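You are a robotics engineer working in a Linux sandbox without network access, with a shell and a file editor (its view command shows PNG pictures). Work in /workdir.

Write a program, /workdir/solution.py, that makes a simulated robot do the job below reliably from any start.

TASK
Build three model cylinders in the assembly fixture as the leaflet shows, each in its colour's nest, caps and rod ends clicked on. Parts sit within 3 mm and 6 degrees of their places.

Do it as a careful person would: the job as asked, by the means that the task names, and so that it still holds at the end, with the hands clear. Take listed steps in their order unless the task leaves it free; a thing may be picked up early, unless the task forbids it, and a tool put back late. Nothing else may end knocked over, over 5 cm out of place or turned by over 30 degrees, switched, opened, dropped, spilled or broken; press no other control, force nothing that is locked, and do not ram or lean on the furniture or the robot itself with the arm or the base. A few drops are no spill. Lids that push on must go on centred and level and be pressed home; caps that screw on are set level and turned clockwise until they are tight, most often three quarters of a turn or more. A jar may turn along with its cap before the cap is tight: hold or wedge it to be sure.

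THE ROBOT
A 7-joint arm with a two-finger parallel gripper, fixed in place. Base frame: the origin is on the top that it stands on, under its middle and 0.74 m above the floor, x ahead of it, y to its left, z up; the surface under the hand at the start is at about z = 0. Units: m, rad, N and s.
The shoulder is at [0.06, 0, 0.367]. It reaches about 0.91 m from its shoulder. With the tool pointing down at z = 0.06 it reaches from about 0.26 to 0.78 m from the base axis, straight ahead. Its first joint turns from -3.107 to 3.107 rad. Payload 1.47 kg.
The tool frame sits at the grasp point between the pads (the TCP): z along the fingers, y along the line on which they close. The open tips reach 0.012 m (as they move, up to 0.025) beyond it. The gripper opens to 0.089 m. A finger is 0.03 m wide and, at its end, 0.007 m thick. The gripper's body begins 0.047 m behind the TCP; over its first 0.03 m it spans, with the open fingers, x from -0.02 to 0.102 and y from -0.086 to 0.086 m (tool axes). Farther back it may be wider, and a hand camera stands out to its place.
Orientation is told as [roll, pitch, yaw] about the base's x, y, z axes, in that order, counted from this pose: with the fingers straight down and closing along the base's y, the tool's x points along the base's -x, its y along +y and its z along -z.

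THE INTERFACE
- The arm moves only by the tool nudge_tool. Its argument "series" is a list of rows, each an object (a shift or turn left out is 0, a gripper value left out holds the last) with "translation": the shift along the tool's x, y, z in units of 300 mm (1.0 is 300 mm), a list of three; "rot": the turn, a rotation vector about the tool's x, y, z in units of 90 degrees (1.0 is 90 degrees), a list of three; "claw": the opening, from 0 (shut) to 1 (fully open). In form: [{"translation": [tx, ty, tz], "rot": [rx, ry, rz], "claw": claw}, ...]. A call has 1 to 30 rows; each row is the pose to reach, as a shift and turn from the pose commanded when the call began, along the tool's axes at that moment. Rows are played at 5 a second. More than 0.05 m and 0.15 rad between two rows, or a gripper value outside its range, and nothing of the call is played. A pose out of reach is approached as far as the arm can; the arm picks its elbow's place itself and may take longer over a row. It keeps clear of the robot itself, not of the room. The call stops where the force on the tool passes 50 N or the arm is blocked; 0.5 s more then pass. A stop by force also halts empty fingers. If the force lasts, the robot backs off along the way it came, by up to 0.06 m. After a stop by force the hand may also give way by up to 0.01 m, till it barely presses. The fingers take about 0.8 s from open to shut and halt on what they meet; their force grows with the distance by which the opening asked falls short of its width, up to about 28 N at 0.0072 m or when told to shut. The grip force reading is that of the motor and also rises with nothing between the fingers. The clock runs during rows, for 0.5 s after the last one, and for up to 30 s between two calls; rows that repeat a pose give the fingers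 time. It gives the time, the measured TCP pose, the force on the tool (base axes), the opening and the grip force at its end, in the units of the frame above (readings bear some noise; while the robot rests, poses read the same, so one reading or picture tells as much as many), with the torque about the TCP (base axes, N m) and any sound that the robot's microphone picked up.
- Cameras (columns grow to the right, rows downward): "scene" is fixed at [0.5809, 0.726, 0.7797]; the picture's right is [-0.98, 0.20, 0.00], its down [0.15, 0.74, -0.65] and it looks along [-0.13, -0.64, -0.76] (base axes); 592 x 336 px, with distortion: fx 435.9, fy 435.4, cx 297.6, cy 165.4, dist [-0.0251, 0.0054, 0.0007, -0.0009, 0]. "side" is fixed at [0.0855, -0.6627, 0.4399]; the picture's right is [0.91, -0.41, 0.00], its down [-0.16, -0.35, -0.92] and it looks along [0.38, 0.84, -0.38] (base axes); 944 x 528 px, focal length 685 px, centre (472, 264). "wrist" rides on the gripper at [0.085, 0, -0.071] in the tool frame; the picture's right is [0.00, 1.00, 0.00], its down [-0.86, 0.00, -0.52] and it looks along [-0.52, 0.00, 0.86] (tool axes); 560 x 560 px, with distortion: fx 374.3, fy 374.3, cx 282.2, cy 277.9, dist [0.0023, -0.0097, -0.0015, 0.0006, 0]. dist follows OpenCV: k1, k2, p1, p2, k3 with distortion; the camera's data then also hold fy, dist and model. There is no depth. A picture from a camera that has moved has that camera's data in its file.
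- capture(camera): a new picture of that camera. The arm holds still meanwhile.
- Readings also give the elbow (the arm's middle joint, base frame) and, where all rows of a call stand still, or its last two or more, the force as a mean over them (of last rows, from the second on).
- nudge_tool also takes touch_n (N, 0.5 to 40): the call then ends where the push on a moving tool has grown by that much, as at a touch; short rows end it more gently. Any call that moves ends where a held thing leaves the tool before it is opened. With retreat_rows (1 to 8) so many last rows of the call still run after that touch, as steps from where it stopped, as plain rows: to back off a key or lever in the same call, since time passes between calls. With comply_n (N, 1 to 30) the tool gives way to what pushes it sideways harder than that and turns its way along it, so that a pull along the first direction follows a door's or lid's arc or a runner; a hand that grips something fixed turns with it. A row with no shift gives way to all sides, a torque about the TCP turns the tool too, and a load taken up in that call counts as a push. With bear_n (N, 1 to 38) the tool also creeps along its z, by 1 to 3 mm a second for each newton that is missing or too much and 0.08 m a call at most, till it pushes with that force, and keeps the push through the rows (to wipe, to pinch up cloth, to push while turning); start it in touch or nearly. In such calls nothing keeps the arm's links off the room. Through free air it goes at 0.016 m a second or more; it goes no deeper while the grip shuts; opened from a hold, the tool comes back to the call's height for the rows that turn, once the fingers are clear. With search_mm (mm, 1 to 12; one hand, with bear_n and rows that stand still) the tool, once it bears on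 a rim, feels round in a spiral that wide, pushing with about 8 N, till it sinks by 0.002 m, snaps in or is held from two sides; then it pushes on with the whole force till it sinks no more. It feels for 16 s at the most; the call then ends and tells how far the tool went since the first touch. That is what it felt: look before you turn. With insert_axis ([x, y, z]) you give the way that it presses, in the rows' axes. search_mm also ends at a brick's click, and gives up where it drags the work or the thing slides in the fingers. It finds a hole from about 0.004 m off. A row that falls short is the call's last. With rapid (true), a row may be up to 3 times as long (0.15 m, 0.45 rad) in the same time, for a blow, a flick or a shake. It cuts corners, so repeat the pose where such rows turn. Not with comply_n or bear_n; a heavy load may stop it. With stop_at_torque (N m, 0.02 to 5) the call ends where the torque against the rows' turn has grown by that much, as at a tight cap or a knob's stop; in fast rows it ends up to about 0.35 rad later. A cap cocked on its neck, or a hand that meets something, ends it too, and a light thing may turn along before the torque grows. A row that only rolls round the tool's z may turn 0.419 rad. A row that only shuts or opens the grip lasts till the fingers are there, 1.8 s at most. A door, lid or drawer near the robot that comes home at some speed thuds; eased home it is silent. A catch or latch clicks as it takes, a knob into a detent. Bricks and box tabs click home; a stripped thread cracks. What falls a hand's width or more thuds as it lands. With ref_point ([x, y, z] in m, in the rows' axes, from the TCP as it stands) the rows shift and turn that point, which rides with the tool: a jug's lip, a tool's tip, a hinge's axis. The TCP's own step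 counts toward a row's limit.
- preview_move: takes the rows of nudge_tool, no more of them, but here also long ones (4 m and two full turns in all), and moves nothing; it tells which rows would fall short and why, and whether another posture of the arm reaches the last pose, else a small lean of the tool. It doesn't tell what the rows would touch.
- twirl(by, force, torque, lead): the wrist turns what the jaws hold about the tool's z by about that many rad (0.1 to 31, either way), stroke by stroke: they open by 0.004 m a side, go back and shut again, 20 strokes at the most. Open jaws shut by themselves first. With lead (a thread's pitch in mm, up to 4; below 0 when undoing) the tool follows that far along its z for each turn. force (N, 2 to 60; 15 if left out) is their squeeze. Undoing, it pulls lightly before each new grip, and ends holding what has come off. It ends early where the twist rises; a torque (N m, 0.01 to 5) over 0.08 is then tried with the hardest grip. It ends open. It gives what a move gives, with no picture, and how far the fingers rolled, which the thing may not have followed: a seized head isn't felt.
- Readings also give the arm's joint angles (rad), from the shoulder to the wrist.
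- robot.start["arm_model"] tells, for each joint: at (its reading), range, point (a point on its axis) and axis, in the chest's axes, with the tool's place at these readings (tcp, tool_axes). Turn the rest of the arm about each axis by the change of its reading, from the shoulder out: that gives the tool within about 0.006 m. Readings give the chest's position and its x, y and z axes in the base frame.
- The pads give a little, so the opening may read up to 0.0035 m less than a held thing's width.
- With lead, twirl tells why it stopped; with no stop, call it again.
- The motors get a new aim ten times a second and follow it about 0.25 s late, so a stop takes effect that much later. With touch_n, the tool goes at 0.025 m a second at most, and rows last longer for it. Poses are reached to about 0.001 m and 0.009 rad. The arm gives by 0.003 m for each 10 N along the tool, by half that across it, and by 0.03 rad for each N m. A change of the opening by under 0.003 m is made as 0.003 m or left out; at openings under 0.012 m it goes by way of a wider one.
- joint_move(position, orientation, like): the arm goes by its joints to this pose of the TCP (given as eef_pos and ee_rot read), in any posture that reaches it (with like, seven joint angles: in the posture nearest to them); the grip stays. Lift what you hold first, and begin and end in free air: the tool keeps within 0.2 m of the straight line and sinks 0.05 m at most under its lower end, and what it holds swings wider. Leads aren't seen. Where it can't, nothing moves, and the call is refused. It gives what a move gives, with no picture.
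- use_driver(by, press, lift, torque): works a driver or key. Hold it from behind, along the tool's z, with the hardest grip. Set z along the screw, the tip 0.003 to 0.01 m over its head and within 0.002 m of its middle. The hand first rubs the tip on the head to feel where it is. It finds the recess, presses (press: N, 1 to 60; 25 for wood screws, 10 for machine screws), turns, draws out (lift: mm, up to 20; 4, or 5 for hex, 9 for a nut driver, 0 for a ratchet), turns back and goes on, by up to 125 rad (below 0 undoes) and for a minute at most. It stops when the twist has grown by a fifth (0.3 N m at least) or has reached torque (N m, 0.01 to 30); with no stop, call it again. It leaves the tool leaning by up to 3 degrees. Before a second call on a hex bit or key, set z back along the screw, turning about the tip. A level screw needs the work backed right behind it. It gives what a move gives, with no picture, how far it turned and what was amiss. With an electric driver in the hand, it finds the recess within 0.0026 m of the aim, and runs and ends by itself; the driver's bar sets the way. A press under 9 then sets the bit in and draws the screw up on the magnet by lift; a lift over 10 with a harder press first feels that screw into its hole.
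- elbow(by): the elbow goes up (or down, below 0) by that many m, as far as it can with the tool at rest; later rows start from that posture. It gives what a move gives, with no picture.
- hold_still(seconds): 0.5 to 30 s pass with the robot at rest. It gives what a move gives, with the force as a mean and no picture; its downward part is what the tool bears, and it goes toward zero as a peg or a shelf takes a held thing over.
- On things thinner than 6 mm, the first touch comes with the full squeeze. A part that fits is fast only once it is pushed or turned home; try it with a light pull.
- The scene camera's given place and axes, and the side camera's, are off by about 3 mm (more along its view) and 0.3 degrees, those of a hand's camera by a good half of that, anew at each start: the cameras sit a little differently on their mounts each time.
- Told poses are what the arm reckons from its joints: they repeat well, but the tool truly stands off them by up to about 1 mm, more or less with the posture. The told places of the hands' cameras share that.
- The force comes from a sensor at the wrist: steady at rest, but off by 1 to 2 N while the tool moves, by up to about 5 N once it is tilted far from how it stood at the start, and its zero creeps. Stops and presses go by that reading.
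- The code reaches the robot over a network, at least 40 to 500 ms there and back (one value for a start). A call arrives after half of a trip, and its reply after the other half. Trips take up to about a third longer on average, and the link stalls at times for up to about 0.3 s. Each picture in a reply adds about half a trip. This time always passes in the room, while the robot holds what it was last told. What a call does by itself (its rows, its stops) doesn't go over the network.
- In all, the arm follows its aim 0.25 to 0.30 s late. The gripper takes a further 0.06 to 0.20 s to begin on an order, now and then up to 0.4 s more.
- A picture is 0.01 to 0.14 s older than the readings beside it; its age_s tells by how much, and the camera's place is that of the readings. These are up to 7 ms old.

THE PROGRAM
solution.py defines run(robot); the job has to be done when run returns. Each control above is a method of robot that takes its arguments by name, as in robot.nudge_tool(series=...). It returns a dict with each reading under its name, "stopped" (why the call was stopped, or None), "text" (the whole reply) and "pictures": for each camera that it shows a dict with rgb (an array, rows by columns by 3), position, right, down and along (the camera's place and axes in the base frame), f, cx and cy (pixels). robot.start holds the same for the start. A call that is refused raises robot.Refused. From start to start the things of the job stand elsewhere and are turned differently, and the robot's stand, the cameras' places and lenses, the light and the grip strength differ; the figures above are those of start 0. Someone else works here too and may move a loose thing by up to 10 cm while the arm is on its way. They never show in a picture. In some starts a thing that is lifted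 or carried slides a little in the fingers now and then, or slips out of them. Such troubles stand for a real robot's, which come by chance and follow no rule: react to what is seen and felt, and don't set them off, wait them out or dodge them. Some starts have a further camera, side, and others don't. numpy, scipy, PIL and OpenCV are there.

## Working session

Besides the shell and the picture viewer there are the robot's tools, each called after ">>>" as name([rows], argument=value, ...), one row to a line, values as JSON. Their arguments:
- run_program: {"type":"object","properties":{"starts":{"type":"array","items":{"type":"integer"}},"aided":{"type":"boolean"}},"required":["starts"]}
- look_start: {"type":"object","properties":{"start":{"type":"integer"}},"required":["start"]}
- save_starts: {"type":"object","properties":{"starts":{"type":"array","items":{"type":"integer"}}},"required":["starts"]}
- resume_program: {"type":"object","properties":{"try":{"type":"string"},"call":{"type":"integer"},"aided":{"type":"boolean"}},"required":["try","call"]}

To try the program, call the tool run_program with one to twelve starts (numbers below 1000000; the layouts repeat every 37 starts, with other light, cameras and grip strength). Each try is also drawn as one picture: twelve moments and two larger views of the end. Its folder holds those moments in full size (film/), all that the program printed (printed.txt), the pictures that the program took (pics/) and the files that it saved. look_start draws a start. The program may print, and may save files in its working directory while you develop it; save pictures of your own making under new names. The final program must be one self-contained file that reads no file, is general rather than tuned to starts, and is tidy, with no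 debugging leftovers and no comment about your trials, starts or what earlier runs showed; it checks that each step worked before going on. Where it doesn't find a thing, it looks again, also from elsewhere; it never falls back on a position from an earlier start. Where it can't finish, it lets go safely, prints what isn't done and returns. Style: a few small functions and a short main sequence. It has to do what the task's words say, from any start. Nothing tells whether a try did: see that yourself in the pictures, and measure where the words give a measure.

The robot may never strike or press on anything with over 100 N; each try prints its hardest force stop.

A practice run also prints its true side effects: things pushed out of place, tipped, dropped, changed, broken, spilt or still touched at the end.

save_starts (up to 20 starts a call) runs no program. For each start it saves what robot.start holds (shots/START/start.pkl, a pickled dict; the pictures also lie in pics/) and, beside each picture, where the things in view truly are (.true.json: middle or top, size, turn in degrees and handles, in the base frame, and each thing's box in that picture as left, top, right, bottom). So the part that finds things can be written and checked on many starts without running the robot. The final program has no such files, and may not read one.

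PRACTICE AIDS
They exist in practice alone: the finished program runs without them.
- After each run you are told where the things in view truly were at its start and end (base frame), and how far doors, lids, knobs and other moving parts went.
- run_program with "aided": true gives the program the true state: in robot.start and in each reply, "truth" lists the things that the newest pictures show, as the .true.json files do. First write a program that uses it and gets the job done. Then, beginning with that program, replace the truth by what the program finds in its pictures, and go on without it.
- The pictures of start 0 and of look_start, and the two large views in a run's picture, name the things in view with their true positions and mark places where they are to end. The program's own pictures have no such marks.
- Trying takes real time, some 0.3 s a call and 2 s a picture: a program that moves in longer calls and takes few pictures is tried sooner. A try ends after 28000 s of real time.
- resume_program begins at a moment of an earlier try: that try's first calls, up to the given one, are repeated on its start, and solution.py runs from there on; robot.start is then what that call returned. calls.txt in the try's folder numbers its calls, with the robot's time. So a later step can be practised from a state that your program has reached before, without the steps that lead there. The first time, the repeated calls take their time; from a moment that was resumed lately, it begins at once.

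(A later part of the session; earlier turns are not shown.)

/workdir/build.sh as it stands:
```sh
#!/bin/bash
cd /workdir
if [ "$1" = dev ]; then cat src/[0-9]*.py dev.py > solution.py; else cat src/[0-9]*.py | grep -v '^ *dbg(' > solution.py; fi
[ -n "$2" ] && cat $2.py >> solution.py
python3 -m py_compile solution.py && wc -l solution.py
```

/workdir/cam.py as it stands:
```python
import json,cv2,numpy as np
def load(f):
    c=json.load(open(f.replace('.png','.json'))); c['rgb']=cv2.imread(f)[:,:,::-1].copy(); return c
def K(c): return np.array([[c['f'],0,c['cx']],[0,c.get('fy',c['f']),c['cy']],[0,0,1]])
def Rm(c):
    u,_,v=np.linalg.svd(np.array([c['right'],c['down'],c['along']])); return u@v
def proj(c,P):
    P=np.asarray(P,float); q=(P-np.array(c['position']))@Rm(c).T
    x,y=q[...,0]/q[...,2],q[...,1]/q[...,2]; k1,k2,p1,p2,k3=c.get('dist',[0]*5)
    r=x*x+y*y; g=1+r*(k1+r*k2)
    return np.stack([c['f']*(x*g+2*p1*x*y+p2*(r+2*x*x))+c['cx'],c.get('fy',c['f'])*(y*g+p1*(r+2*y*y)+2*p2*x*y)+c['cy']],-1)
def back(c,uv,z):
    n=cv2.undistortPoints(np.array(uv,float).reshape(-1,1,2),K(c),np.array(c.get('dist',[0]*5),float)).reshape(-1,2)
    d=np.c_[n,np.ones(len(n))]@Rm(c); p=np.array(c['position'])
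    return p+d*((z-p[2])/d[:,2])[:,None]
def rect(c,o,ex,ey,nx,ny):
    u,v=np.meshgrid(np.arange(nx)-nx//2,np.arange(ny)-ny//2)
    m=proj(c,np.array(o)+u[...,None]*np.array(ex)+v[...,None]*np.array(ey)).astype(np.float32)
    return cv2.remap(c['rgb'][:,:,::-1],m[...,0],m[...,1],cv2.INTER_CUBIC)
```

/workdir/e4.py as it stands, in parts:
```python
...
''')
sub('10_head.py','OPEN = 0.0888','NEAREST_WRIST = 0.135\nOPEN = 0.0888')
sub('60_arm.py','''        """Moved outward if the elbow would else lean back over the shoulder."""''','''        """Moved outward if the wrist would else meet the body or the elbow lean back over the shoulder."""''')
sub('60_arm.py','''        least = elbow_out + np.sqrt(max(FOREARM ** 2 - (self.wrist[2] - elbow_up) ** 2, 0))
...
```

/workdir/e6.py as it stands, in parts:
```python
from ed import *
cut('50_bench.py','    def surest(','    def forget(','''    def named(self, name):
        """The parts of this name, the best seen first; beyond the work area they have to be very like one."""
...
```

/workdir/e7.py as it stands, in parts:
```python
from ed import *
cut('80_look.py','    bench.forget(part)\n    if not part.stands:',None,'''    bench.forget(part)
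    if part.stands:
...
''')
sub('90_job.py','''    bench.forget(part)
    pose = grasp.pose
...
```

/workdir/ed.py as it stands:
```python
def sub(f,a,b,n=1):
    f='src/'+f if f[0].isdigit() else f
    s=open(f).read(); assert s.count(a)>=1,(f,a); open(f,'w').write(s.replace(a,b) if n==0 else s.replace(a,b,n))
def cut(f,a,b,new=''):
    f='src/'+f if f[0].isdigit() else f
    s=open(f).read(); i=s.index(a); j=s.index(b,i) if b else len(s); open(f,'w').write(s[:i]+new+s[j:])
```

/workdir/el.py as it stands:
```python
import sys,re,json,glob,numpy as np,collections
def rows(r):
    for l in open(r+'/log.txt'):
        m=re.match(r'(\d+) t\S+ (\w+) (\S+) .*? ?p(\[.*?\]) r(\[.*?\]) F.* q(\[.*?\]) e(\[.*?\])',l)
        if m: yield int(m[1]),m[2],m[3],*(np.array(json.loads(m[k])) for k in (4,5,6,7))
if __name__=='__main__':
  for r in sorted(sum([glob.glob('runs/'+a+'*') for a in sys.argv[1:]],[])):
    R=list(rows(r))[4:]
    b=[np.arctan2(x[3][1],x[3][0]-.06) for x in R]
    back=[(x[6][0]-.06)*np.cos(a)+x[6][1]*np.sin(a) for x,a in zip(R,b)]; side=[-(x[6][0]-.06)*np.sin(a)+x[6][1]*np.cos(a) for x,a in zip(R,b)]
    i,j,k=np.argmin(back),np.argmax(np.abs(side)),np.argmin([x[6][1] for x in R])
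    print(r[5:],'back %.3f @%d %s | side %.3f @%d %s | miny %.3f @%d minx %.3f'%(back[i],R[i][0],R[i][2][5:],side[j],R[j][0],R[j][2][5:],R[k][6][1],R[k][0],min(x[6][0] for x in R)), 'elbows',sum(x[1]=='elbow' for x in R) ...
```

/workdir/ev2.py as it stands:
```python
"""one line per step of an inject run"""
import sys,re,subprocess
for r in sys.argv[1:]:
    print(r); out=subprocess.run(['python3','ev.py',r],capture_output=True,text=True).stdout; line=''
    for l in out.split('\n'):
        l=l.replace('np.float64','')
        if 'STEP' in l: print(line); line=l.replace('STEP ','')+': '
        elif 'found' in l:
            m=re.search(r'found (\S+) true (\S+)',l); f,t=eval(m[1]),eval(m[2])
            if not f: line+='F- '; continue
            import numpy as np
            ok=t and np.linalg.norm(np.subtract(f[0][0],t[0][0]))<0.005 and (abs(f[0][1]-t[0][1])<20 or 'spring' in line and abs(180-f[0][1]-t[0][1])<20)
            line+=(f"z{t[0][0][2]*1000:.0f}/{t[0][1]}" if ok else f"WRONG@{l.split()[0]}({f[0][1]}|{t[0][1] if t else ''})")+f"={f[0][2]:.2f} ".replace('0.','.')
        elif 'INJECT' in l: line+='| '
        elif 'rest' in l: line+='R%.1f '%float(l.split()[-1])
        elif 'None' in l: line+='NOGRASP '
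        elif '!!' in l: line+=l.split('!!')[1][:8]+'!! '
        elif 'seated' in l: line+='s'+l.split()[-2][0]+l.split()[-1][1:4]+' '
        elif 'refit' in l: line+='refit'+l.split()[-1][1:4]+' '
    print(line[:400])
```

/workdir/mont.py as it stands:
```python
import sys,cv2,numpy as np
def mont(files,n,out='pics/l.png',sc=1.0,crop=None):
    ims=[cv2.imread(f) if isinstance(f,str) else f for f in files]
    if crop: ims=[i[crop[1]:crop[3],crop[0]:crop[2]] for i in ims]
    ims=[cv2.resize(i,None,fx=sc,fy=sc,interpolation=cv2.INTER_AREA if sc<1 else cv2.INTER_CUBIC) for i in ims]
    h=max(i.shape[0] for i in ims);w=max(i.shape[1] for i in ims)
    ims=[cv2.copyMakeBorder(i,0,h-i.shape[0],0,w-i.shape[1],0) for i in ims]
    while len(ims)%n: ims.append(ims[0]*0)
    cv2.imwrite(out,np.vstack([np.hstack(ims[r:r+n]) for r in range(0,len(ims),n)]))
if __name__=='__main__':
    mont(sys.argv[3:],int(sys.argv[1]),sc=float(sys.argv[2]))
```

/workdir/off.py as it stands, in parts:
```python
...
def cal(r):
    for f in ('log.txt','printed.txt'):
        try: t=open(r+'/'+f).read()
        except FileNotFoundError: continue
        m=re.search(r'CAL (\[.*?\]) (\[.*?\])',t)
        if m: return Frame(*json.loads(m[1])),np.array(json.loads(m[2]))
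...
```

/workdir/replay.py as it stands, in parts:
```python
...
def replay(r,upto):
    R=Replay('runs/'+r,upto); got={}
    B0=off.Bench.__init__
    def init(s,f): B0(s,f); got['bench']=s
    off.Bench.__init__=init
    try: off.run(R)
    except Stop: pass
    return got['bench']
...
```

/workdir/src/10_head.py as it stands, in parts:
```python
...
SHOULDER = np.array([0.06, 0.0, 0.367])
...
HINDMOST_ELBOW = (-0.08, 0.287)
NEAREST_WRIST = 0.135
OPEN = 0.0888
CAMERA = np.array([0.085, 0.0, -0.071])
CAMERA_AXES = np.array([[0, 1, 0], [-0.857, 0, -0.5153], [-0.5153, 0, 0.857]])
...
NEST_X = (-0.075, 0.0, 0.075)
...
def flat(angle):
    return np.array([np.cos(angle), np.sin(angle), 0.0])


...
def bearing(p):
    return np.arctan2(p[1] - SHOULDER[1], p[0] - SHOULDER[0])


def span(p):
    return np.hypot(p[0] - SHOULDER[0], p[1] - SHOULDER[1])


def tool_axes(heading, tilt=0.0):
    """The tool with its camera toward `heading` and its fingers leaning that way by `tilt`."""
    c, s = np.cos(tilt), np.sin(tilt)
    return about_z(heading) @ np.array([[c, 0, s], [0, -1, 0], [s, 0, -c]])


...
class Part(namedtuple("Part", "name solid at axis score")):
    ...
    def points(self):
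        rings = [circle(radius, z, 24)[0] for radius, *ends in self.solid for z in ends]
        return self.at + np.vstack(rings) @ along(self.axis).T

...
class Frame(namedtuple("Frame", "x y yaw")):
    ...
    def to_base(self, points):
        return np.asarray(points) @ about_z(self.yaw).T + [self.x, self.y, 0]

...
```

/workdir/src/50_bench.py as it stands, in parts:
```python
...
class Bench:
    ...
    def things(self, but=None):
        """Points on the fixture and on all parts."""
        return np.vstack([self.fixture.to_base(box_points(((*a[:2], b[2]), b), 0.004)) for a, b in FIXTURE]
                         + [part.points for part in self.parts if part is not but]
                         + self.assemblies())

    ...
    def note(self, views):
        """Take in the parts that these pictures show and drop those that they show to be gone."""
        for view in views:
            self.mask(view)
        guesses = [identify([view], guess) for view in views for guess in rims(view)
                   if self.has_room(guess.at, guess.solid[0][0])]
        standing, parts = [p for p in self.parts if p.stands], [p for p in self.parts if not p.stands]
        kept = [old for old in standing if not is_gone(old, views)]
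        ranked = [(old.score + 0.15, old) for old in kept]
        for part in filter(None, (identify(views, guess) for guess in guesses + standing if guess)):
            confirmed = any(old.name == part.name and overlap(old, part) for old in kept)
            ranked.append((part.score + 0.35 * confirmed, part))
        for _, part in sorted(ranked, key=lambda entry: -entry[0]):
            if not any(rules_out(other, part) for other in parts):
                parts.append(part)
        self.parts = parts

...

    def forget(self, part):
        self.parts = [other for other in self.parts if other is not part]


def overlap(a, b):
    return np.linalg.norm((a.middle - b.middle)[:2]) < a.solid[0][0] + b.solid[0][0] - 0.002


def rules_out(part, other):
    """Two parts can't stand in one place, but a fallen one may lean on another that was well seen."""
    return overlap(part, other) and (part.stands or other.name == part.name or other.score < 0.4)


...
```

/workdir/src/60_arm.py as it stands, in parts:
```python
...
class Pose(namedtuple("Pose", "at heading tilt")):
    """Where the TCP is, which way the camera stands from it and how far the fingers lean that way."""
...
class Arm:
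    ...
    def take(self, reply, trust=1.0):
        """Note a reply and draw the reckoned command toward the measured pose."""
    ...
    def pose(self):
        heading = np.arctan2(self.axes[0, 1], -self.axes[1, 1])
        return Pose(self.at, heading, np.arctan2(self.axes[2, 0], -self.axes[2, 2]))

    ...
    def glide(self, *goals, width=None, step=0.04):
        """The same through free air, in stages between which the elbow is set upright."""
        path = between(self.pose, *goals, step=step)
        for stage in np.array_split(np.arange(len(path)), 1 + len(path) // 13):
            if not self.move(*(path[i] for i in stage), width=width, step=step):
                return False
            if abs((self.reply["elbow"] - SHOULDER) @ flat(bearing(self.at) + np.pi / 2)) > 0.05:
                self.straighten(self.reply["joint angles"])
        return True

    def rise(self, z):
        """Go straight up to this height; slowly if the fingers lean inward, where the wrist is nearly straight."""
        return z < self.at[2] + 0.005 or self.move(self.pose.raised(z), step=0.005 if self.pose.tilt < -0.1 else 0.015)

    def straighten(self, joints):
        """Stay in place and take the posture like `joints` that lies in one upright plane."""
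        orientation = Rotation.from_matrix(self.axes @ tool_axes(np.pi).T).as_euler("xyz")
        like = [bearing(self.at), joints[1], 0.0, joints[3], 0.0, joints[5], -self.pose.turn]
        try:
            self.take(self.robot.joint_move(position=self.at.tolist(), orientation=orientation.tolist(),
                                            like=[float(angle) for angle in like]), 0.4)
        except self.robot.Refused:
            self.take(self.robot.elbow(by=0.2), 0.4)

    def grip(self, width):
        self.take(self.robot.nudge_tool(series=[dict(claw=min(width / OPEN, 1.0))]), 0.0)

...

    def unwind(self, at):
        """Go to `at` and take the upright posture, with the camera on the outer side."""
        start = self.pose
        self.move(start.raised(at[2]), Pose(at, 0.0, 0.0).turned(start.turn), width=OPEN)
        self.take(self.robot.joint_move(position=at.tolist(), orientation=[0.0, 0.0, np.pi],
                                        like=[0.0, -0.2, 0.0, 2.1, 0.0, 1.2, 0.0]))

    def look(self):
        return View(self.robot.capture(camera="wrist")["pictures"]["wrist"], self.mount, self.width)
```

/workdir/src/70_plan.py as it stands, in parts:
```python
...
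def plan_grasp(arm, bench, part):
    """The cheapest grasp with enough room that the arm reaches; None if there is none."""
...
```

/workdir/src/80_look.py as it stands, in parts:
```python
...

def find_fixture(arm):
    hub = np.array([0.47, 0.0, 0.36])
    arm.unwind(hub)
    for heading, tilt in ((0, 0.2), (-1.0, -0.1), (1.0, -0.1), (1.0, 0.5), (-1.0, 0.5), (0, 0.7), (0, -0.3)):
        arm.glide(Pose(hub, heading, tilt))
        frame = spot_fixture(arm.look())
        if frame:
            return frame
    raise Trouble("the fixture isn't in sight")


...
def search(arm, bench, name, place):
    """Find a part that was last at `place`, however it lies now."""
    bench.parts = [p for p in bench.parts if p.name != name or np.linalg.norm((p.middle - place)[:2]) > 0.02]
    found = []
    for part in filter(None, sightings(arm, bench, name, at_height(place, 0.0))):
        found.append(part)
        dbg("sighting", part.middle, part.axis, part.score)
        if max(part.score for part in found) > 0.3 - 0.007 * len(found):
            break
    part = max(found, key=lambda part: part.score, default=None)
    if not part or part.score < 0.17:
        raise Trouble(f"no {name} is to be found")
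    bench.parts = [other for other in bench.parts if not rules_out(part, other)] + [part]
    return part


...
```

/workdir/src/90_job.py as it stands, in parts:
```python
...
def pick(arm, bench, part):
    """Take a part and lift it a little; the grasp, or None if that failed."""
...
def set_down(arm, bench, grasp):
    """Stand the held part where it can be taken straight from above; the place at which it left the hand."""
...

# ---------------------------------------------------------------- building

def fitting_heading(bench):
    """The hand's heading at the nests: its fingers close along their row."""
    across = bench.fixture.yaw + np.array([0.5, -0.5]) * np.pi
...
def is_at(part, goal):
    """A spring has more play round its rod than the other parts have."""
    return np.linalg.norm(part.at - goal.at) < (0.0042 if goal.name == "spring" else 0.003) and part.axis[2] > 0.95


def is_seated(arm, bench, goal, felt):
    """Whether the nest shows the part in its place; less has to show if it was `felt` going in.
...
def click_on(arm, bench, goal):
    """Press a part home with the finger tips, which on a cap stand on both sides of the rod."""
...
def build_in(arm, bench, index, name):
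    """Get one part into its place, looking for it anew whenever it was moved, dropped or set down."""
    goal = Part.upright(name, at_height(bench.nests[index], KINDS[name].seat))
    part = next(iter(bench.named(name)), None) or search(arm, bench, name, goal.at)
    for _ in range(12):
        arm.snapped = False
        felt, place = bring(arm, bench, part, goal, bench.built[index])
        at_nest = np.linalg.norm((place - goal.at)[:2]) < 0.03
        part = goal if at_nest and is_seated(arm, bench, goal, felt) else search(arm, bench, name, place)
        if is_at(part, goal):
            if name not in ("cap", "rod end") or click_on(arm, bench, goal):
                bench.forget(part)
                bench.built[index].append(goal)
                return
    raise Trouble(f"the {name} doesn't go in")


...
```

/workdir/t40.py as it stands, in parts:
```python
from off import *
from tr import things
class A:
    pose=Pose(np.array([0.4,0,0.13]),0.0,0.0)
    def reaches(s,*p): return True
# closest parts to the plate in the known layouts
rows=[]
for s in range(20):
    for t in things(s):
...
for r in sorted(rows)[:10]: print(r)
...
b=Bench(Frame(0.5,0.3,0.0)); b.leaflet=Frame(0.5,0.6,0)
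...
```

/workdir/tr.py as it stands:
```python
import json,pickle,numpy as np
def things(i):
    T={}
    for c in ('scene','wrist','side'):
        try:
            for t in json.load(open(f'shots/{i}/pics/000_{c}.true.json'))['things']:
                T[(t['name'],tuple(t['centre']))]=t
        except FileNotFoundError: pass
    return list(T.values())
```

```bash
cd /workdir && cat > t41.py <<'E'
from replay import *
import off
P=off.plan_grasp
def pg(arm,bench,part):
    g=P(arm,bench,part)
    gh=[(p.name,p.at[:2].round(3).tolist(),round(float(p.score),2)) for p in bench.parts if p.score<0.42]
    if not g: print('NONE',part.name,part.at,[(p.name,p.at[:2].round(3).tolist(),round(float(p.score),2)) for p in bench.parts if np.linalg.norm(p.at-part.at)<0.08])
    elif gh!=last[0]: print(part.name,gh); last[0]=gh
    return g
last=[None]
off.plan_grasp=pg
replay(sys.argv[1],int(sys.argv[2]))
E
(OMP_NUM_THREADS=1 python3 t41.py 032_start54 202 > /tmp/a.txt & OMP_NUM_THREADS=1 python3 t41.py 032_start55 332 > /tmp/b.txt; wait); cat /tmp/a.txt; echo; cat /tmp/b.txt
```

```text
red housing []
large piston [('spring', [0.368, 0.217], 0.42), ('rod end', [0.316, 0.212], 0.25)]
small piston [('spring', [0.414, 0.279], 0.32), ('rod end', [0.316, 0.212], 0.25), ('spring', [0.383, 0.228], 0.37)]
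large piston [('spring', [0.383, 0.228], 0.37), ('rod end', [0.316, 0.212], 0.25)]
NONE spring [0.36981611 0.21757865 0.        ] [('rod end', [0.301, 0.204], 0.71), ('spring', [0.37, 0.218], 0.68), ('spring', [0.401, 0.279], 0.59), ('spring', [0.383, 0.228], 0.37), ('rod end', [0.316, 0.212], 0.25)]

red housing [('spring', [0.657, -0.377], 0.41)]
silver housing [('spring', [0.657, -0.377], 0.41), ('spring', [0.377, -0.311], 0.35)]
large piston [('spring', [0.377, -0.311], 0.35)]
large piston []
rod end [('rod end', [0.166, 0.004], 0.25)]
NONE rod end [0.1500786  0.01120404 0.        ] [('rod end', [0.15, 0.011], 0.64), ('rod end', [0.166, 0.004], 0.25)]
```

```bash
cd /workdir && cat > t42.py <<'E'
from off import *
import sys,collections
S=collections.defaultdict(list)
for r in sorted(sum([glob.glob('runs/'+a+'*') for a in sys.argv[1:]],[])):
    fr,_=cal(r); N=fr.to_base([[x,0,0] for x in NEST_X]); last={}
    for l in open(r+'/log.txt'):
        if l.startswith('#T'):
            for n,c,t in json.loads(l[3:]):
                d=np.linalg.norm((N-c)[:,:2],axis=1)
                if d.min()<0.006 and c[2]>0.015: last[n,int(d.argmin())]=(np.array(c)-N[d.argmin()])[:2]*1000,t
    bias=np.mean([v[0] for k,v in last.items() if 'housing' in k[0]],0)
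    o=''
    for i in range(3):
        h=[v[0] for k,v in last.items() if 'housing' in k[0] and k[1]==i]; p=[v[0] for k,v in last.items() if 'piston' in k[0] and k[1]==i]; s=last.get(('short spring',i))
        if h and p and s: o+=' | h %.1f p %.1f s %.1f s-h %.1f t%d'%(*(np.linalg.norm(x) for x in (h[0],p[0],s[0],s[0]-h[0])),s[1])
    for k,v in last.items(): S[k[0]].append((np.linalg.norm(v[0]),v[1]))
    print(r[5:],bias.round(1),o)
for k,v in S.items(): v=np.array(v); print(k,len(v),np.percentile(v[:,0],[50,90,100]).round(1),v[:,1].max())
E
python3 t42.py 030 031 032
```

```text
030_start0 [0.  0.5]  | h 0.3 p 0.3 s 0.3 s-h 0.0 t0 | h 0.2 p 0.8 s 1.0 s-h 1.0 t0
030_start10 [ 0.6 -0.9]  | h 1.1 p 0.6 s 2.0 s-h 1.0 t0 | h 1.0 p 1.0 s 1.8 s-h 1.0 t0 | h 1.0 p 0.9 s 2.3 s-h 2.2 t0
030_start14 [-0.3  0.4]  | h 0.5 p 0.7 s 1.6 s-h 2.0 t0 | h 0.8 p 0.8 s 0.7 s-h 1.4 t0 | h 0.7 p 0.7 s 0.7 s-h 1.4 t0
030_start15 [-0.2 -0.2]  | h 0.6 p 0.6 s 2.0 s-h 1.4 t0 | h 0.5 p 0.5 s 0.5 s-h 0.0 t0 | h 0.6 p 0.5 s 0.5 s-h 1.0 t0
030_start16 [-0.4  0.2]  | h 0.5 p 0.5 s 0.5 s-h 0.0 t0 | h 0.5 p 0.5 s 1.4 s-h 1.0 t0 | h 0.4 p 1.3 s 0.7 s-h 1.0 t0
030_start17 [-0.1  0.6] 
030_start18 [-0.9  0.5]  | h 1.0 p 0.5 s 0.6 s-h 1.4 t0 | h 1.0 p 1.7 s 0.5 s-h 1.0 t0 | h 1.0 p 1.0 s 1.0 s-h 0.0 t0
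030_start19 [-1.1  0. ]  | h 1.5 p 2.5 s 3.7 s-h 2.2 t0 | h 1.5 p 1.5 s 1.6 s-h 1.0 t0 | h 0.7 p 0.7 s 0.6 s-h 1.0 t0
030_start7 [-0.2  0.3]  | h 0.6 p 0.5 s 0.6 s-h 0.0 t0 | h 0.6 p 0.6 s 1.7 s-h 1.4 t0 | h 0.6 p 0.6 s 0.8 s-h 1.0 t0
031_start0 [0.3 0.2]  | h 0.4 p 1.5 s 0.4 s-h 0.0 t0 | h 1.0 p 1.0 s 2.9 s-h 2.0 t0 | h 0.2 p 0.2 s 2.1 s-h 2.2 t0
031_start18 [-0.2  0.5]  | h 1.1 p 1.1 s 0.4 s-h 1.4 t0 | h 0.5 p 0.5 s 0.5 s-h 1.0 t0 | h 0.4 p 1.4 s 0.4 s-h 0.0 t0
032_start38 [-0.5  0.1]  | h 1.6 p 0.7 s 0.6 s-h 2.0 t0 | h 0.7 p 1.6 s 1.6 s-h 1.0 t0 | h 0.7 p 0.7 s 2.1 s-h 1.4 t0
032_start40 [ 0.2 -0.6]  | h 0.7 p 0.7 s 1.1 s-h 1.0 t0 | h 0.7 p 0.7 s 0.9 s-h 1.4 t0 | h 0.6 p 0.6 s 1.9 s-h 2.0 t0
032_start41 [ 0.6 -0.2]  | h 0.6 p 0.6 s 2.4 s-h 2.2 t0 | h 1.0 p 1.0 s 1.7 s-h 2.0 t0 | h 0.6 p 0.6 s 0.6 s-h 0.0 t0
032_start42 [-0.1  0. ]  | h 0.5 p 0.5 s 1.2 s-h 1.0 t0 | h 1.0 p 1.0 s 1.8 s-h 1.0 t0 | h 0.5 p 1.4 s 1.4 s-h 1.0 t0
032_start43 [-0.  -0.3]  | h 1.1 p 1.1 s 2.4 s-h 2.2 t0 | h 0.6 p 0.6 s 2.6 s-h 2.0 t0 | h 0.3 p 0.3 s 0.7 s-h 1.0 t0
032_start45 [ 0.8 -0.4]  | h 1.3 p 1.3 s 1.0 s-h 1.0 t0 | h 0.8 p 0.8 s 2.0 s-h 2.2 t0 | h 0.8 p 0.8 s 2.1 s-h 2.0 t0
032_start46 [0.8 0. ]  | h 0.5 p 0.5 s 2.1 s-h 2.2 t0 | h 0.5 p 0.5 s 1.1 s-h 1.0 t0 | h 1.5 p 1.5 s 1.7 s-h 1.0 t0
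032_start47 [-0.7 -0.5]  | h 1.1 p 1.1 s 2.0 s-h 1.0 t0 | h 0.7 p 1.7 s 1.0 s-h 1.0 t0 | h 1.0 p 0.4 s 1.5 s-h 2.0 t0
032_start51 [-1.3  0.8]  | h 1.6 p 1.6 s 1.6 s-h 0.0 t0 | h 1.5 p 1.5 s 0.3 s-h 1.4 t0 | h 1.4 p 1.4 s 0.3 s-h 1.4 t0
032_start54 [-0.2  0.3]  | h 0.6 p 0.6 s 1.9 s-h 1.4 t0 | h 0.5 p 0.5 s 0.5 s-h 1.0 t0 | h 1.1 p 1.1 s 1.1 s-h 0.0 t0
032_start55 [0.2 0.5]  | h 0.6 p 0.5 s 1.5 s-h 2.0 t0 | h 0.5 p 0.5 s 0.6 s-h 1.0 t0 | h 0.4 p 0.4 s 2.0 s-h 2.2 t0
032_start56 [ 0.7 -0.7]  | h 0.7 p 1.7 s 3.4 s-h 2.8 t0 | h 1.2 p 1.2 s 2.0 s-h 2.2 t0 | h 1.2 p 1.2 s 2.6 s-h 1.4 t0
red housing 23 [0.6 1.4 1.6] 0.0
black housing 22 [0.7 1.2 1.5] 0.0
silver housing 22 [0.7 1.2 1.5] 0.0
large piston 44 [0.7 1.5 2.5] 0.0
small piston 22 [0.8 1.6 1.7] 0.0
short spring 65 [1.4 2.3 3.7] 0.0
blue cap 62 [0.7 1.4 1.6] 0.0
rod end 55 [0.7 1.5 1.7] 0.0
```

```bash
cd /workdir && rm -rf src_v4 && cp -r src src_v4 && python3 - <<'E'
from ed import *
sub('60_arm.py','''            if abs((self.reply["elbow"] - SHOULDER) @ flat(bearing(self.at) + np.pi / 2)) > 0.05:
                self.straighten(self.reply["joint angles"])
        return True
''','''            if self.is_twisted() and not self.by_joints(self.pose, self.reply["joint angles"]):
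                self.take(self.robot.elbow(by=0.2), 0.4)
        return True

    def is_twisted(self):
        elbow_aside = (self.reply["elbow"] - SHOULDER) @ flat(bearing(self.at) + np.pi / 2)
        return abs(elbow_aside) > 0.05 or abs(self.reply["joint angles"][4]) > 0.4
''')
cut('60_arm.py','    def straighten(','    def grip(','''    def by_joints(self, pose, joints=UPRIGHT):
        """Go to a pose in the posture like `joints` that lies in one upright plane; False if that is refused."""
        orientation = Rotation.from_matrix(pose.axes @ tool_axes(np.pi).T).as_euler("xyz").tolist()
        like = np.array([bearing(pose.at), joints[1], 0, joints[3], 0, joints[5], -pose.turn]).tolist()
        try:
            self.take(self.robot.joint_move(position=pose.at.tolist(), orientation=orientation, like=like), 0.4)
        except self.robot.Refused:
            return False
        return True

''')
cut('60_arm.py','    def unwind(','    def look(')
sub('10_head.py','NEAREST_WRIST = 0.135\n','NEAREST_WRIST = 0.135\nUPRIGHT = (0.0, -0.2, 0.0, 2.1, 0.0, 1.2, 0.0)\n')
cut('80_look.py','def find_fixture','        frame = spot_fixture','''def find_fixture(arm):
    """Untwist the arm by its joints, which keeps the elbow in, and look round from high up."""
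    hub = Pose(np.array([0.47, 0.0, 0.37]), 0.0, 0.0)
    if not arm.by_joints(hub):
        arm.rise(hub.at[2])
        arm.by_joints(hub)
    for heading, tilt in ((0, 0.2), (-1.0, -0.1), (1.0, -0.1), (1.0, 0.5), (-1.0, 0.5), (0, 0.7), (0, -0.3)):
        arm.glide(Pose(hub.at, heading, tilt), width=OPEN)
''')
sub('80_look.py','''    bench.parts = [p for p in bench.parts if p.name != name or np.linalg.norm((p.middle - place)[:2]) > 0.02]
''','''    bench.doubt(name, place)
''')
sub('50_bench.py','''    def forget(self, part):
        self.parts = [other for other in self.parts if other is not part]
''','''    def around(self, place, reach):
        """The loose parts within `reach` of a place, the nearest first."""
        near = [part for part in self.parts if apart(part.middle, place) < reach]
        return sorted(near, key=lambda part: apart(part.middle, place))

    def forget(self, part):
        self.parts = [other for other in self.parts if other is not part]

    def doubt(self, name, place):
        """Forget the part that was at this place, and what was only half seen next to it."""
        for part in self.around(place, 0.04):
            if part.score < 0.4 or part.name == name and apart(part.middle, place) < 0.02:
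                self.forget(part)
''')
sub('50_bench.py','np.linalg.norm((a.middle - b.middle)[:2]) <','apart(a.middle, b.middle) <')
sub('10_head.py','''def span(p):
    return np.hypot(p[0] - SHOULDER[0], p[1] - SHOULDER[1])
''','''def apart(p, q):
    """The level distance between two points."""
    return np.hypot(p[0] - q[0], p[1] - q[1])


def span(p):
    return apart(p, SHOULDER)
''')
sub('90_job.py','''        at_nest = np.linalg.norm((place - goal.at)[:2]) < 0.03
        part = goal if at_nest and is_seated(arm, bench, goal, felt) else search(arm, bench, name, place)
        if is_at(part, goal):
            if name not in ("cap", "rod end") or click_on(arm, bench, goal):
                bench.forget(part)
                bench.built[index].append(goal)
                return
''','''        seated = apart(place, goal.at) < 0.03 and is_seated(arm, bench, goal, felt)
        part = goal if seated else search(arm, bench, name, place)
        if not is_at(part, goal):
            make_room(arm, bench, part)
        elif name not in ("cap", "rod end") or click_on(arm, bench, goal):
            bench.forget(part)
            bench.built[index].append(goal)
            return
''')
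sub('90_job.py','''

# ---------------------------------------------------------------- building
''','''

def make_room(arm, bench, part):
    """Set loose neighbours aside till the fingers can get at a part."""
    for other in bench.around(part.middle, 0.07):
        if other is not part and not plan_grasp(arm, bench, part):
            grasp = pick(arm, bench, other)
            if grasp:
                search(arm, bench, other.name, set_down(arm, bench, grasp))


# ---------------------------------------------------------------- building
''')
E
grep -n "bench.parts\|forget" src/8* src/9*
```

```text
src/80_look.py:75:    known = [part for part in bench.parts if part.name == name]
src/80_look.py:77:    new = [part for part in bench.parts if part.name == name and not any(overlap(part, old) for old in known)]
src/80_look.py:96:    bench.parts = [other for other in bench.parts if not rules_out(part, other)] + [part]
src/80_look.py:110:    bench.forget(part)
src/80_look.py:116:    bench.parts = [other for other in bench.parts if not rules_out(part, other)]
src/90_job.py:155:            bench.forget(part)
```

```bash
cd /workdir && python3 - <<'E'
from ed import *
sub('50_bench.py','for part in self.parts if part is not but]','for part in self.parts if not (but and same(part, but))]')
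sub('50_bench.py','for other in self.parts if other is not part]','for other in self.parts if not same(other, part)]')
sub('50_bench.py','confirmed = any(old.name == part.name and overlap(old, part) for old in kept)','confirmed = any(same(old, part) for old in kept)')
sub('50_bench.py','def rules_out(','''def same(a, b):
    return a.name == b.name and overlap(a, b)


def rules_out(''')
sub('90_job.py','if other is not part and not plan_grasp','if not same(other, part) and not plan_grasp')
E
./build.sh dev inject && OMP_NUM_THREADS=1 timeout 300 python3 t40.py | tail -3
```

```text
1354 solution.py
rod end       -0.005  -0.30 -0.30 -0.60 -0.60 -0.60 -0.60 -0.60 -0.60 -0.60 -0.30 -0.30 -0.60 -0.30 -0.30
rod end        0.000  -0.60 -0.60 -0.60 -0.45 -0.45 -0.60 -0.60 -0.60 -0.45 -0.45 -0.45 -0.60 -0.60 -0.60
rod end        0.005  -0.45 -0.45 -0.45 -0.45 -0.45 -0.45 -0.45 -0.45 -0.45 -0.45 -0.45 -0.45 -0.45 -0.45
```

>>> run_program(starts=[4,11,2,5], aided=true)

```text
start 4: the program ran to its end; ended at 2141 s after 995 calls; force stops 0; side effects: none; picture: runs/033_start4/film.png
truly, at the start (base frame, m): red housing middle [0.758, 0.136, 0.013], turned 157.0 degrees; large piston middle [0.679, 0.141, 0.024], turned -174.0 degrees; short spring middle [0.552, 0.238, 0.006], turned 10.0 degrees; black housing middle [0.71, 0.238, 0.013], turned 112.0 degrees; small piston middle [0.548, 0.082, 0.024], turned 92.0 degrees; short spring middle [0.629, 0.241, 0.006], turned -99.0 degrees; silver housing middle [0.55, 0.292, 0.013], turned -96.0 degrees; large piston middle [0.653, 0.314, 0.024], turned -53.0 degrees; short spring middle [0.389, 0.447, 0.006], turned -92.0 degrees; blue cap middle [0.441, 0.022, 0.006], turned -72.0 degrees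; rod end middle [0.37, 0.293, 0.009], turned -50.0 degrees; blue cap middle [0.464, 0.319, 0.006], turned -98.0 degrees; rod end middle [0.458, 0.378, 0.009], turned 12.0 degrees; blue cap middle [0.251, 0.103, 0.006], turned -139.0 degrees; rod end middle [0.166, 0.174, 0.009], turned 34.0 degrees; leaflet middle [0.45, -0.136, 0.133], turned -180.0 degrees
truly, at the end (base frame, m): red housing middle [0.525, 0.177, 0.022], turned -144.0 degrees; large piston middle [0.375, 0.177, 0.037], turned -23.0 degrees; short spring middle [0.45, 0.177, 0.025], turned 98.0 degrees; black housing middle [0.45, 0.177, 0.022], turned -101.0 degrees; small piston middle [0.45, 0.177, 0.037], turned 24.0 degrees; short spring middle [0.377, 0.178, 0.025], turned 136.0 degrees; silver housing middle [0.375, 0.177, 0.022], turned 46.0 degrees; large piston middle [0.526, 0.177, 0.037], turned 81.0 degrees; short spring middle [0.526, 0.178, 0.025], turned 150.0 degrees; blue cap middle [0.45, 0.177, 0.037], turned -93.0 degrees; rod end middle [0.526, 0.177, 0.061], turned 138.0 degrees; blue cap middle [0.375, 0.177, 0.037], turned -54.0 degrees; rod end middle [0.45, 0.177, 0.061], turned 82.0 degrees; blue cap middle [0.525, 0.177, 0.038], turned -58.0 degrees; rod end middle [0.375, 0.177, 0.061], turned 116.0 degrees; leaflet middle [0.45, -0.136, 0.133], turned -180.0 degrees
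All three cylinders are built.

start 11: the program ran to its end; ended at 2197 s after 1080 calls; force stops 0; side effects: none; picture: runs/033_start11/film.png
truly, at the start (base frame, m): red housing middle [0.725, -0.171, 0.013], turned 70.0 degrees; large piston middle [0.832, -0.237, 0.024], turned -72.0 degrees; short spring middle [0.301, -0.36, 0.006], turned -79.0 degrees; black housing middle [0.733, -0.373, 0.013], turned 78.0 degrees; small piston middle [0.612, -0.109, 0.024], turned 120.0 degrees; short spring middle [0.357, -0.115, 0.006], turned 78.0 degrees; silver housing middle [0.705, -0.269, 0.013], turned -150.0 degrees; large piston middle [0.595, -0.382, 0.024], turned 162.0 degrees; short spring middle [0.423, -0.278, 0.006], turned 144.0 degrees; blue cap middle [0.479, -0.353, 0.006], turned -5.0 degrees; rod end middle [0.58, -0.164, 0.009], turned 14.0 degrees; blue cap middle [0.285, -0.146, 0.006], turned 47.0 degrees; rod end middle [0.195, -0.187, 0.009], turned -16.0 degrees; blue cap middle [0.181, -0.268, 0.006], turned 102.0 degrees; rod end middle [0.236, -0.355, 0.009], turned -149.0 degrees
truly, at the end (base frame, m): red housing middle [0.525, -0.223, 0.022], turned -15.0 degrees; large piston middle [0.374, -0.223, 0.037], turned 141.0 degrees; short spring middle [0.374, -0.223, 0.025], turned 172.0 degrees; black housing middle [0.45, -0.223, 0.022], turned -47.0 degrees; small piston middle [0.45, -0.223, 0.037], turned -159.0 degrees; short spring middle [0.45, -0.223, 0.025], turned -26.0 degrees; silver housing middle [0.374, -0.223, 0.022], turned 94.0 degrees; large piston middle [0.525, -0.223, 0.037], turned 38.0 degrees; short spring middle [0.525, -0.223, 0.025], turned 82.0 degrees; blue cap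 middle [0.525, -0.223, 0.037], turned -122.0 degrees; rod end middle [0.45, -0.223, 0.061], turned 72.0 degrees; blue cap middle [0.374, -0.223, 0.037], turned 1.0 degrees; rod end middle [0.374, -0.223, 0.061], turned -34.0 degrees; blue cap middle [0.45, -0.223, 0.037], turned -106.0 degrees; rod end middle [0.525, -0.223, 0.062], turned -134.0 degrees; leaflet middle [0.45, -0.536, 0.133], turned -180.0 degrees
All three cylinders are built.

start 2: the program ran to its end; ended at 1749 s after 856 calls; force stops 0; side effects: none; picture: runs/033_start2/film.png
truly, at the start (base frame, m): red housing middle [0.422, 0.112, 0.013], turned -62.0 degrees; large piston middle [0.676, 0.336, 0.024], turned 13.0 degrees; short spring middle [0.832, 0.06, 0.006], turned -85.0 degrees; black housing middle [0.525, 0.087, 0.013], turned -155.0 degrees; small piston middle [0.608, 0.244, 0.024], turned -140.0 degrees; short spring middle [0.32, 0.307, 0.006], turned -162.0 degrees; silver housing middle [0.69, 0.093, 0.013], turned -62.0 degrees; large piston middle [0.544, 0.016, 0.024], turned -151.0 degrees; short spring middle [0.46, 0.032, 0.006], turned 29.0 degrees; blue cap middle [0.508, 0.257, 0.006], turned 83.0 degrees; rod end middle [0.309, 0.093, 0.009], turned 2.0 degrees; blue cap middle [0.238, 0.127, 0.006], turned -26.0 degrees; rod end middle [0.251, 0.317, 0.009], turned -127.0 degrees; blue cap middle [0.381, 0.278, 0.006], turned -66.0 degrees; rod end middle [0.168, 0.066, 0.009], turned -21.0 degrees; leaflet middle [0.45, -0.136, 0.133], turned 180.0 degrees
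truly, at the end (base frame, m): red housing middle [0.525, 0.177, 0.022], turned 85.0 degrees; large piston middle [0.526, 0.176, 0.037], turned 148.0 degrees; short spring middle [0.45, 0.178, 0.025], turned 54.0 degrees; black housing middle [0.451, 0.177, 0.022], turned 7.0 degrees; small piston middle [0.451, 0.177, 0.037], turned -100.0 degrees; short spring middle [0.375, 0.177, 0.025], turned -66.0 degrees; silver housing middle [0.376, 0.177, 0.022], turned 23.0 degrees; large piston middle [0.376, 0.177, 0.037], turned 9.0 degrees; short spring middle [0.526, 0.177, 0.025], turned 88.0 degrees; blue cap middle [0.53, 0.277, 0.006], turned 84.0 degrees; rod end middle [0.309, 0.093, 0.009], turned 2.0 degrees; blue cap middle [0.238, 0.127, 0.006], turned -26.0 degrees; rod end middle [0.251, 0.317, 0.009], turned -127.0 degrees; blue cap middle [0.485, 0.408, 0.006], turned -131.0 degrees; rod end middle [0.168, 0.066, 0.009], turned -21.0 degrees
Stopped: the cap doesn't go in. Not done: cap in the red nest, cap in the black nest, cap in the silver nest, rod end in the red nest, rod end in the black nest, rod end in the silver nest.

start 5: the program ran to its end; ended at 2217 s after 1047 calls; force stops 0; side effects: none; picture: runs/033_start5/film.png
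truly, at the start (base frame, m): red housing middle [0.38, 0.287, 0.013], turned -12.0 degrees; large piston middle [0.466, 0.29, 0.024], turned 35.0 degrees; short spring middle [0.733, 0.301, 0.006], turned 22.0 degrees; black housing middle [0.674, 0.386, 0.013], turned 145.0 degrees; small piston middle [0.585, 0.352, 0.024], turned 167.0 degrees; short spring middle [0.317, -0.054, 0.006], turned 114.0 degrees; silver housing middle [0.652, 0.119, 0.013], turned 4.0 degrees; large piston middle [0.465, 0.062, 0.024], turned -129.0 degrees; short spring middle [0.598, 0.186, 0.006], turned -18.0 degrees; blue cap middle [0.213, 0.142, 0.006], turned -39.0 degrees; rod end middle [0.482, -0.011, 0.009], turned 21.0 degrees; blue cap middle [0.556, 0.092, 0.006], turned 28.0 degrees; rod end middle [0.508, 0.119, 0.009], turned -172.0 degrees; blue cap middle [0.389, -0.044, 0.006], turned -22.0 degrees; rod end middle [0.387, 0.198, 0.009], turned 167.0 degrees; leaflet middle [0.716, -0.036, 0.133], turned -135.0 degrees
truly, at the end (base frame, m): red housing middle [0.529, 0.213, 0.022], turned -143.0 degrees; large piston middle [0.529, 0.214, 0.037], turned -42.0 degrees; short spring middle [0.423, 0.107, 0.025], turned -71.0 degrees; black housing middle [0.476, 0.161, 0.022], turned 94.0 degrees; small piston middle [0.476, 0.161, 0.037], turned 3.0 degrees; short spring middle [0.53, 0.214, 0.025], turned 95.0 degrees; silver housing middle [0.423, 0.107, 0.022], turned -93.0 degrees; large piston middle [0.423, 0.107, 0.037], turned -118.0 degrees; short spring middle [0.476, 0.16, 0.025], turned -61.0 degrees; blue cap middle [0.423, 0.107, 0.037], turned 175.0 degrees; rod end middle [0.476, 0.161, 0.062], turned -8.0 degrees; blue cap middle [0.476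, 0.161, 0.037], turned 157.0 degrees; rod end middle [0.423, 0.107, 0.061], turned 122.0 degrees; blue cap middle [0.529, 0.213, 0.037], turned 115.0 degrees; rod end middle [0.529, 0.213, 0.062], turned 49.0 degrees; leaflet middle [0.716, -0.036, 0.133], turned -135.0 degrees
All three cylinders are built.
```

```bash
cd /workdir; python3 ev2.py 033_start2 033_start4 033_start11 033_start5 2>&1 | cut -c1-330; python3 el.py 033; grep -c leant runs/033*/log.txt; grep -h "REFUSED" runs/033*/log.txt | sort | uniq -c; head -2 runs/033_start4/log.txt | cut -c1-400
```

```text
033_start2

37 0 red housing: | z13/0=.65 
72 1 black housing: | sF.27 sF.24 z29/0=.47 R-0.0 z13/0=.54 
135 2 silver housing: | sF.84 
147 0 large piston: | sF.19 sF.12 z40/0=.35 R0.0 z24/0=.53 
215 1 small piston: | z15/83=.36 R1.1 z9/100=.39 R1.1 z24/0=.46 
309 2 large piston: | z24/0=.47 
344 0 spring: | sF.18 sF.22 z8/90=.37 R1.1 z6/180=.42 
413 1 spring: R0.5 z6/0=.43 | z6/0=.41 
470 2 spring: | z6/0=.41 
504 0 cap: | sF.45 sF.49 z6/180=.50 NOGRASP R0.0 z6/0=.59 R1.1 z6/180=.56 R1.1 z6/180=.55 R1.1 z6/180=.56 R1.1 z6/180=.56 R1.1 z6/180=.55 R1.1 z6/180=.55 R1.1 z6/180=.56 R1.1 z6/180=.55 R1.1 z6/180=.57 R1.1 z6/180=.55 R1.1 z6/180=.55 
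033_start4

37 0 red housing: | z13/0=.63 
78 1 black housing: | R0.0 z13/0=.55 
121 2 silver housing: | sF.21 sF.19 z29/0=.52 R0.0 z13/0=.55 
181 0 large piston: | z24/0=.55 
219 1 small piston: | sF.20 sF.11 z9/100=.39 R1.1 z9/100=.36 R1.1 z24/0=.45 
314 2 large piston: | z24/0=.51 
351 0 spring: | z6/180=.41 
384 1 spring: | sF.43 sF.42 z22/0=.35 R-0.1 z6/0=.38 
446 2 spring: | sF.21 sF.21 z24/90=.32 R1.1 z6/180=.37 
513 0 cap: | z6/0=.59 
556 1 cap: | sF.39 sF.42 z6/180=.56 WRONG@596(0|180)=.56 WRONG@613(0|180)=.56 WRONG@630(0|180)=.56 z6/180=.56 R1.1 z6/180=.55 R1.1 z6/0=.60 
719 2 cap: | z13/35=.57 R0.6 z6/0=.60 
786 0 rod end: | sF.24 sF.30 z25/180=.66 R1.1 z9/92=.45 R1.1 z9/0=.51 
881 1 rod end: | z9/0=.51 
923 2 rod end: R-0.3 z9/0=.51 | z9/0=.51 
033_start11

39 0 red housing: | z13/0=.63 
75 1 black housing: R0.5 z13/0=.52 | R0.0 z13/0=.53 
144 2 silver housing: | sF.31 sF.21 z29/0=.50 R0.0 z13/0=.59 
209 0 large piston: | z24/0=.51 
249 1 small piston: | z9/100=.31 refit.36 R1.1 z24/0=.43 
314 2 large piston: R0.5 z24/0=.52 | z24/0=.51 sT.42 
374 0 spring: | z22/0=.38 R0.1 z6/0=.43 
436 1 spring: | sF.38 sF.45 z40/2=.23 z40/2=.28 refit.32 WRONG@512(28|0)=.22 WRONG@538(56|0)=.18 WRONG@545(54|2)=.12 WRONG@556(67|0)=.09 WRONG@564(87|0)=.14 WRONG@572(64|2)=.11 WRONG@582(44|2)=.15 z40/2=.26 R-0.0 z6/0=.39 
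632 2 spring: | z6/0=.43 
665 0 cap: | z6/0=.58 
705 1 cap: z6/0=.59 | sF.30 sF.44 z31/46=.43 R-0.6 z6/0=.59 
795 2 cap: | z6/0=.59 
834 0 rod end: | F- 
889 1 rod end: | sF.29 sF.15 z25/92=.40 R-0.6 z9/180=.68 R1.1 z9/180=.69 R1.1 z9/92=.44 R1.1 z9/0=.49 
1035 2 rod end: | z9/0=.46 
033_start5

36 0 red housing: | sF.27 sF.26 z29/0=.62 R-0.0 z13/0=.66 
99 1 black housing: R0.2 z13/0=.53 | z13/0=.44 refit.34 R-0.6 z13/0=.54 
191 2 silver housing: | z13/0=.55 
227 0 large piston: | sF.24 sF.19 z28/32=.47 R-0.6 z24/0=.55 
295 1 small piston: | sF.42 sF.24 z40/0=.34 R-0.0 z24/0=.48 
356 2 large piston: z11/105=.42 R1.1 z24/0=.54 | sF.44 sF.47 z41/41=.29 z41/41=.23 R-0.6 z24/0=.54 sT.53 
487 0 spring: | z6/0=.40 
524 1 spring: | z6/0=.45 
561 2 spring: R0.2 z6/0=.44 | sF.38 sF.32 z22/0=.36 R-0.1 z6/0=.45 
647 0 cap: | z31/45=.38 R-0.6 z6/0=.61 
711 1 cap: | sF.51 sF.51 z13/155=.49 R1.1 z20/90=.49 R1.1 z6/0=.60 
804 2 cap: | z6/0=.59 
845 0 rod end: | z9/180=.70 R1.1 z9/92=.46 R1.1 z9/0=.49 
942 1 rod end: | z9/0=.49 
981 2 rod end: | sF.33 sF.20 z25/0=.46 R0.0 z9/0=.49 
033_start11 back -0.084 @1037 travel<look_closely | side 0.079 @51 travel<look_round | miny -0.185 @101 minx -0.051 elbows 0
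033_start2 back -0.077 @32 look_from<survey | side 0.089 @276 carry<set_down | miny -0.039 @32 minx -0.009 elbows 0
033_start4 back -0.073 @31 look_from<survey | side 0.079 @823 carry<set_down | miny -0.047 @34 minx -0.027 elbows 0
033_start5 back -0.080 @432 look_from<survey | side 0.075 @913 travel<look_round | miny -0.045 @782 minx -0.018 elbows 0
runs/033_start11/log.txt:0
runs/033_start2/log.txt:0
runs/033_start4/log.txt:0
runs/033_start5/log.txt:0
1 t3.8 joint by_joints<find_fixture<get_bearings {'position': [0.47, 0.0, 0.37], 'orientation': [0.0, 0.0, -3.1415926535897927], 'like': [0.0, -0.2, 0.0, 2.1, 0.0, 1.2, -0.0]} p[0.4701, -0.0, 0.3698] r[-0.002, 0.004, 3.142] F[-0.5, -0.1, 0.0] w0.0888 g0.0 q[-0.044, -0.225, 0.038, 2.155, 0.01, 1.208, -0.009] e[0.0459, 0.0031, 0.6639] 
2 t5.1 nudge move<find_fixture<get_bearings  p[0.4697, -0.0003, 0.3699] r[0.0, 0.194, -3.142] F[0.1, 0.0, 0.1] w0.0888 g0.1 q[0.002, -0.374, -0.002, 2.342, -0.002, 0.979, 0.0] e[0.0021, -0.0001, 0.6591] 
```

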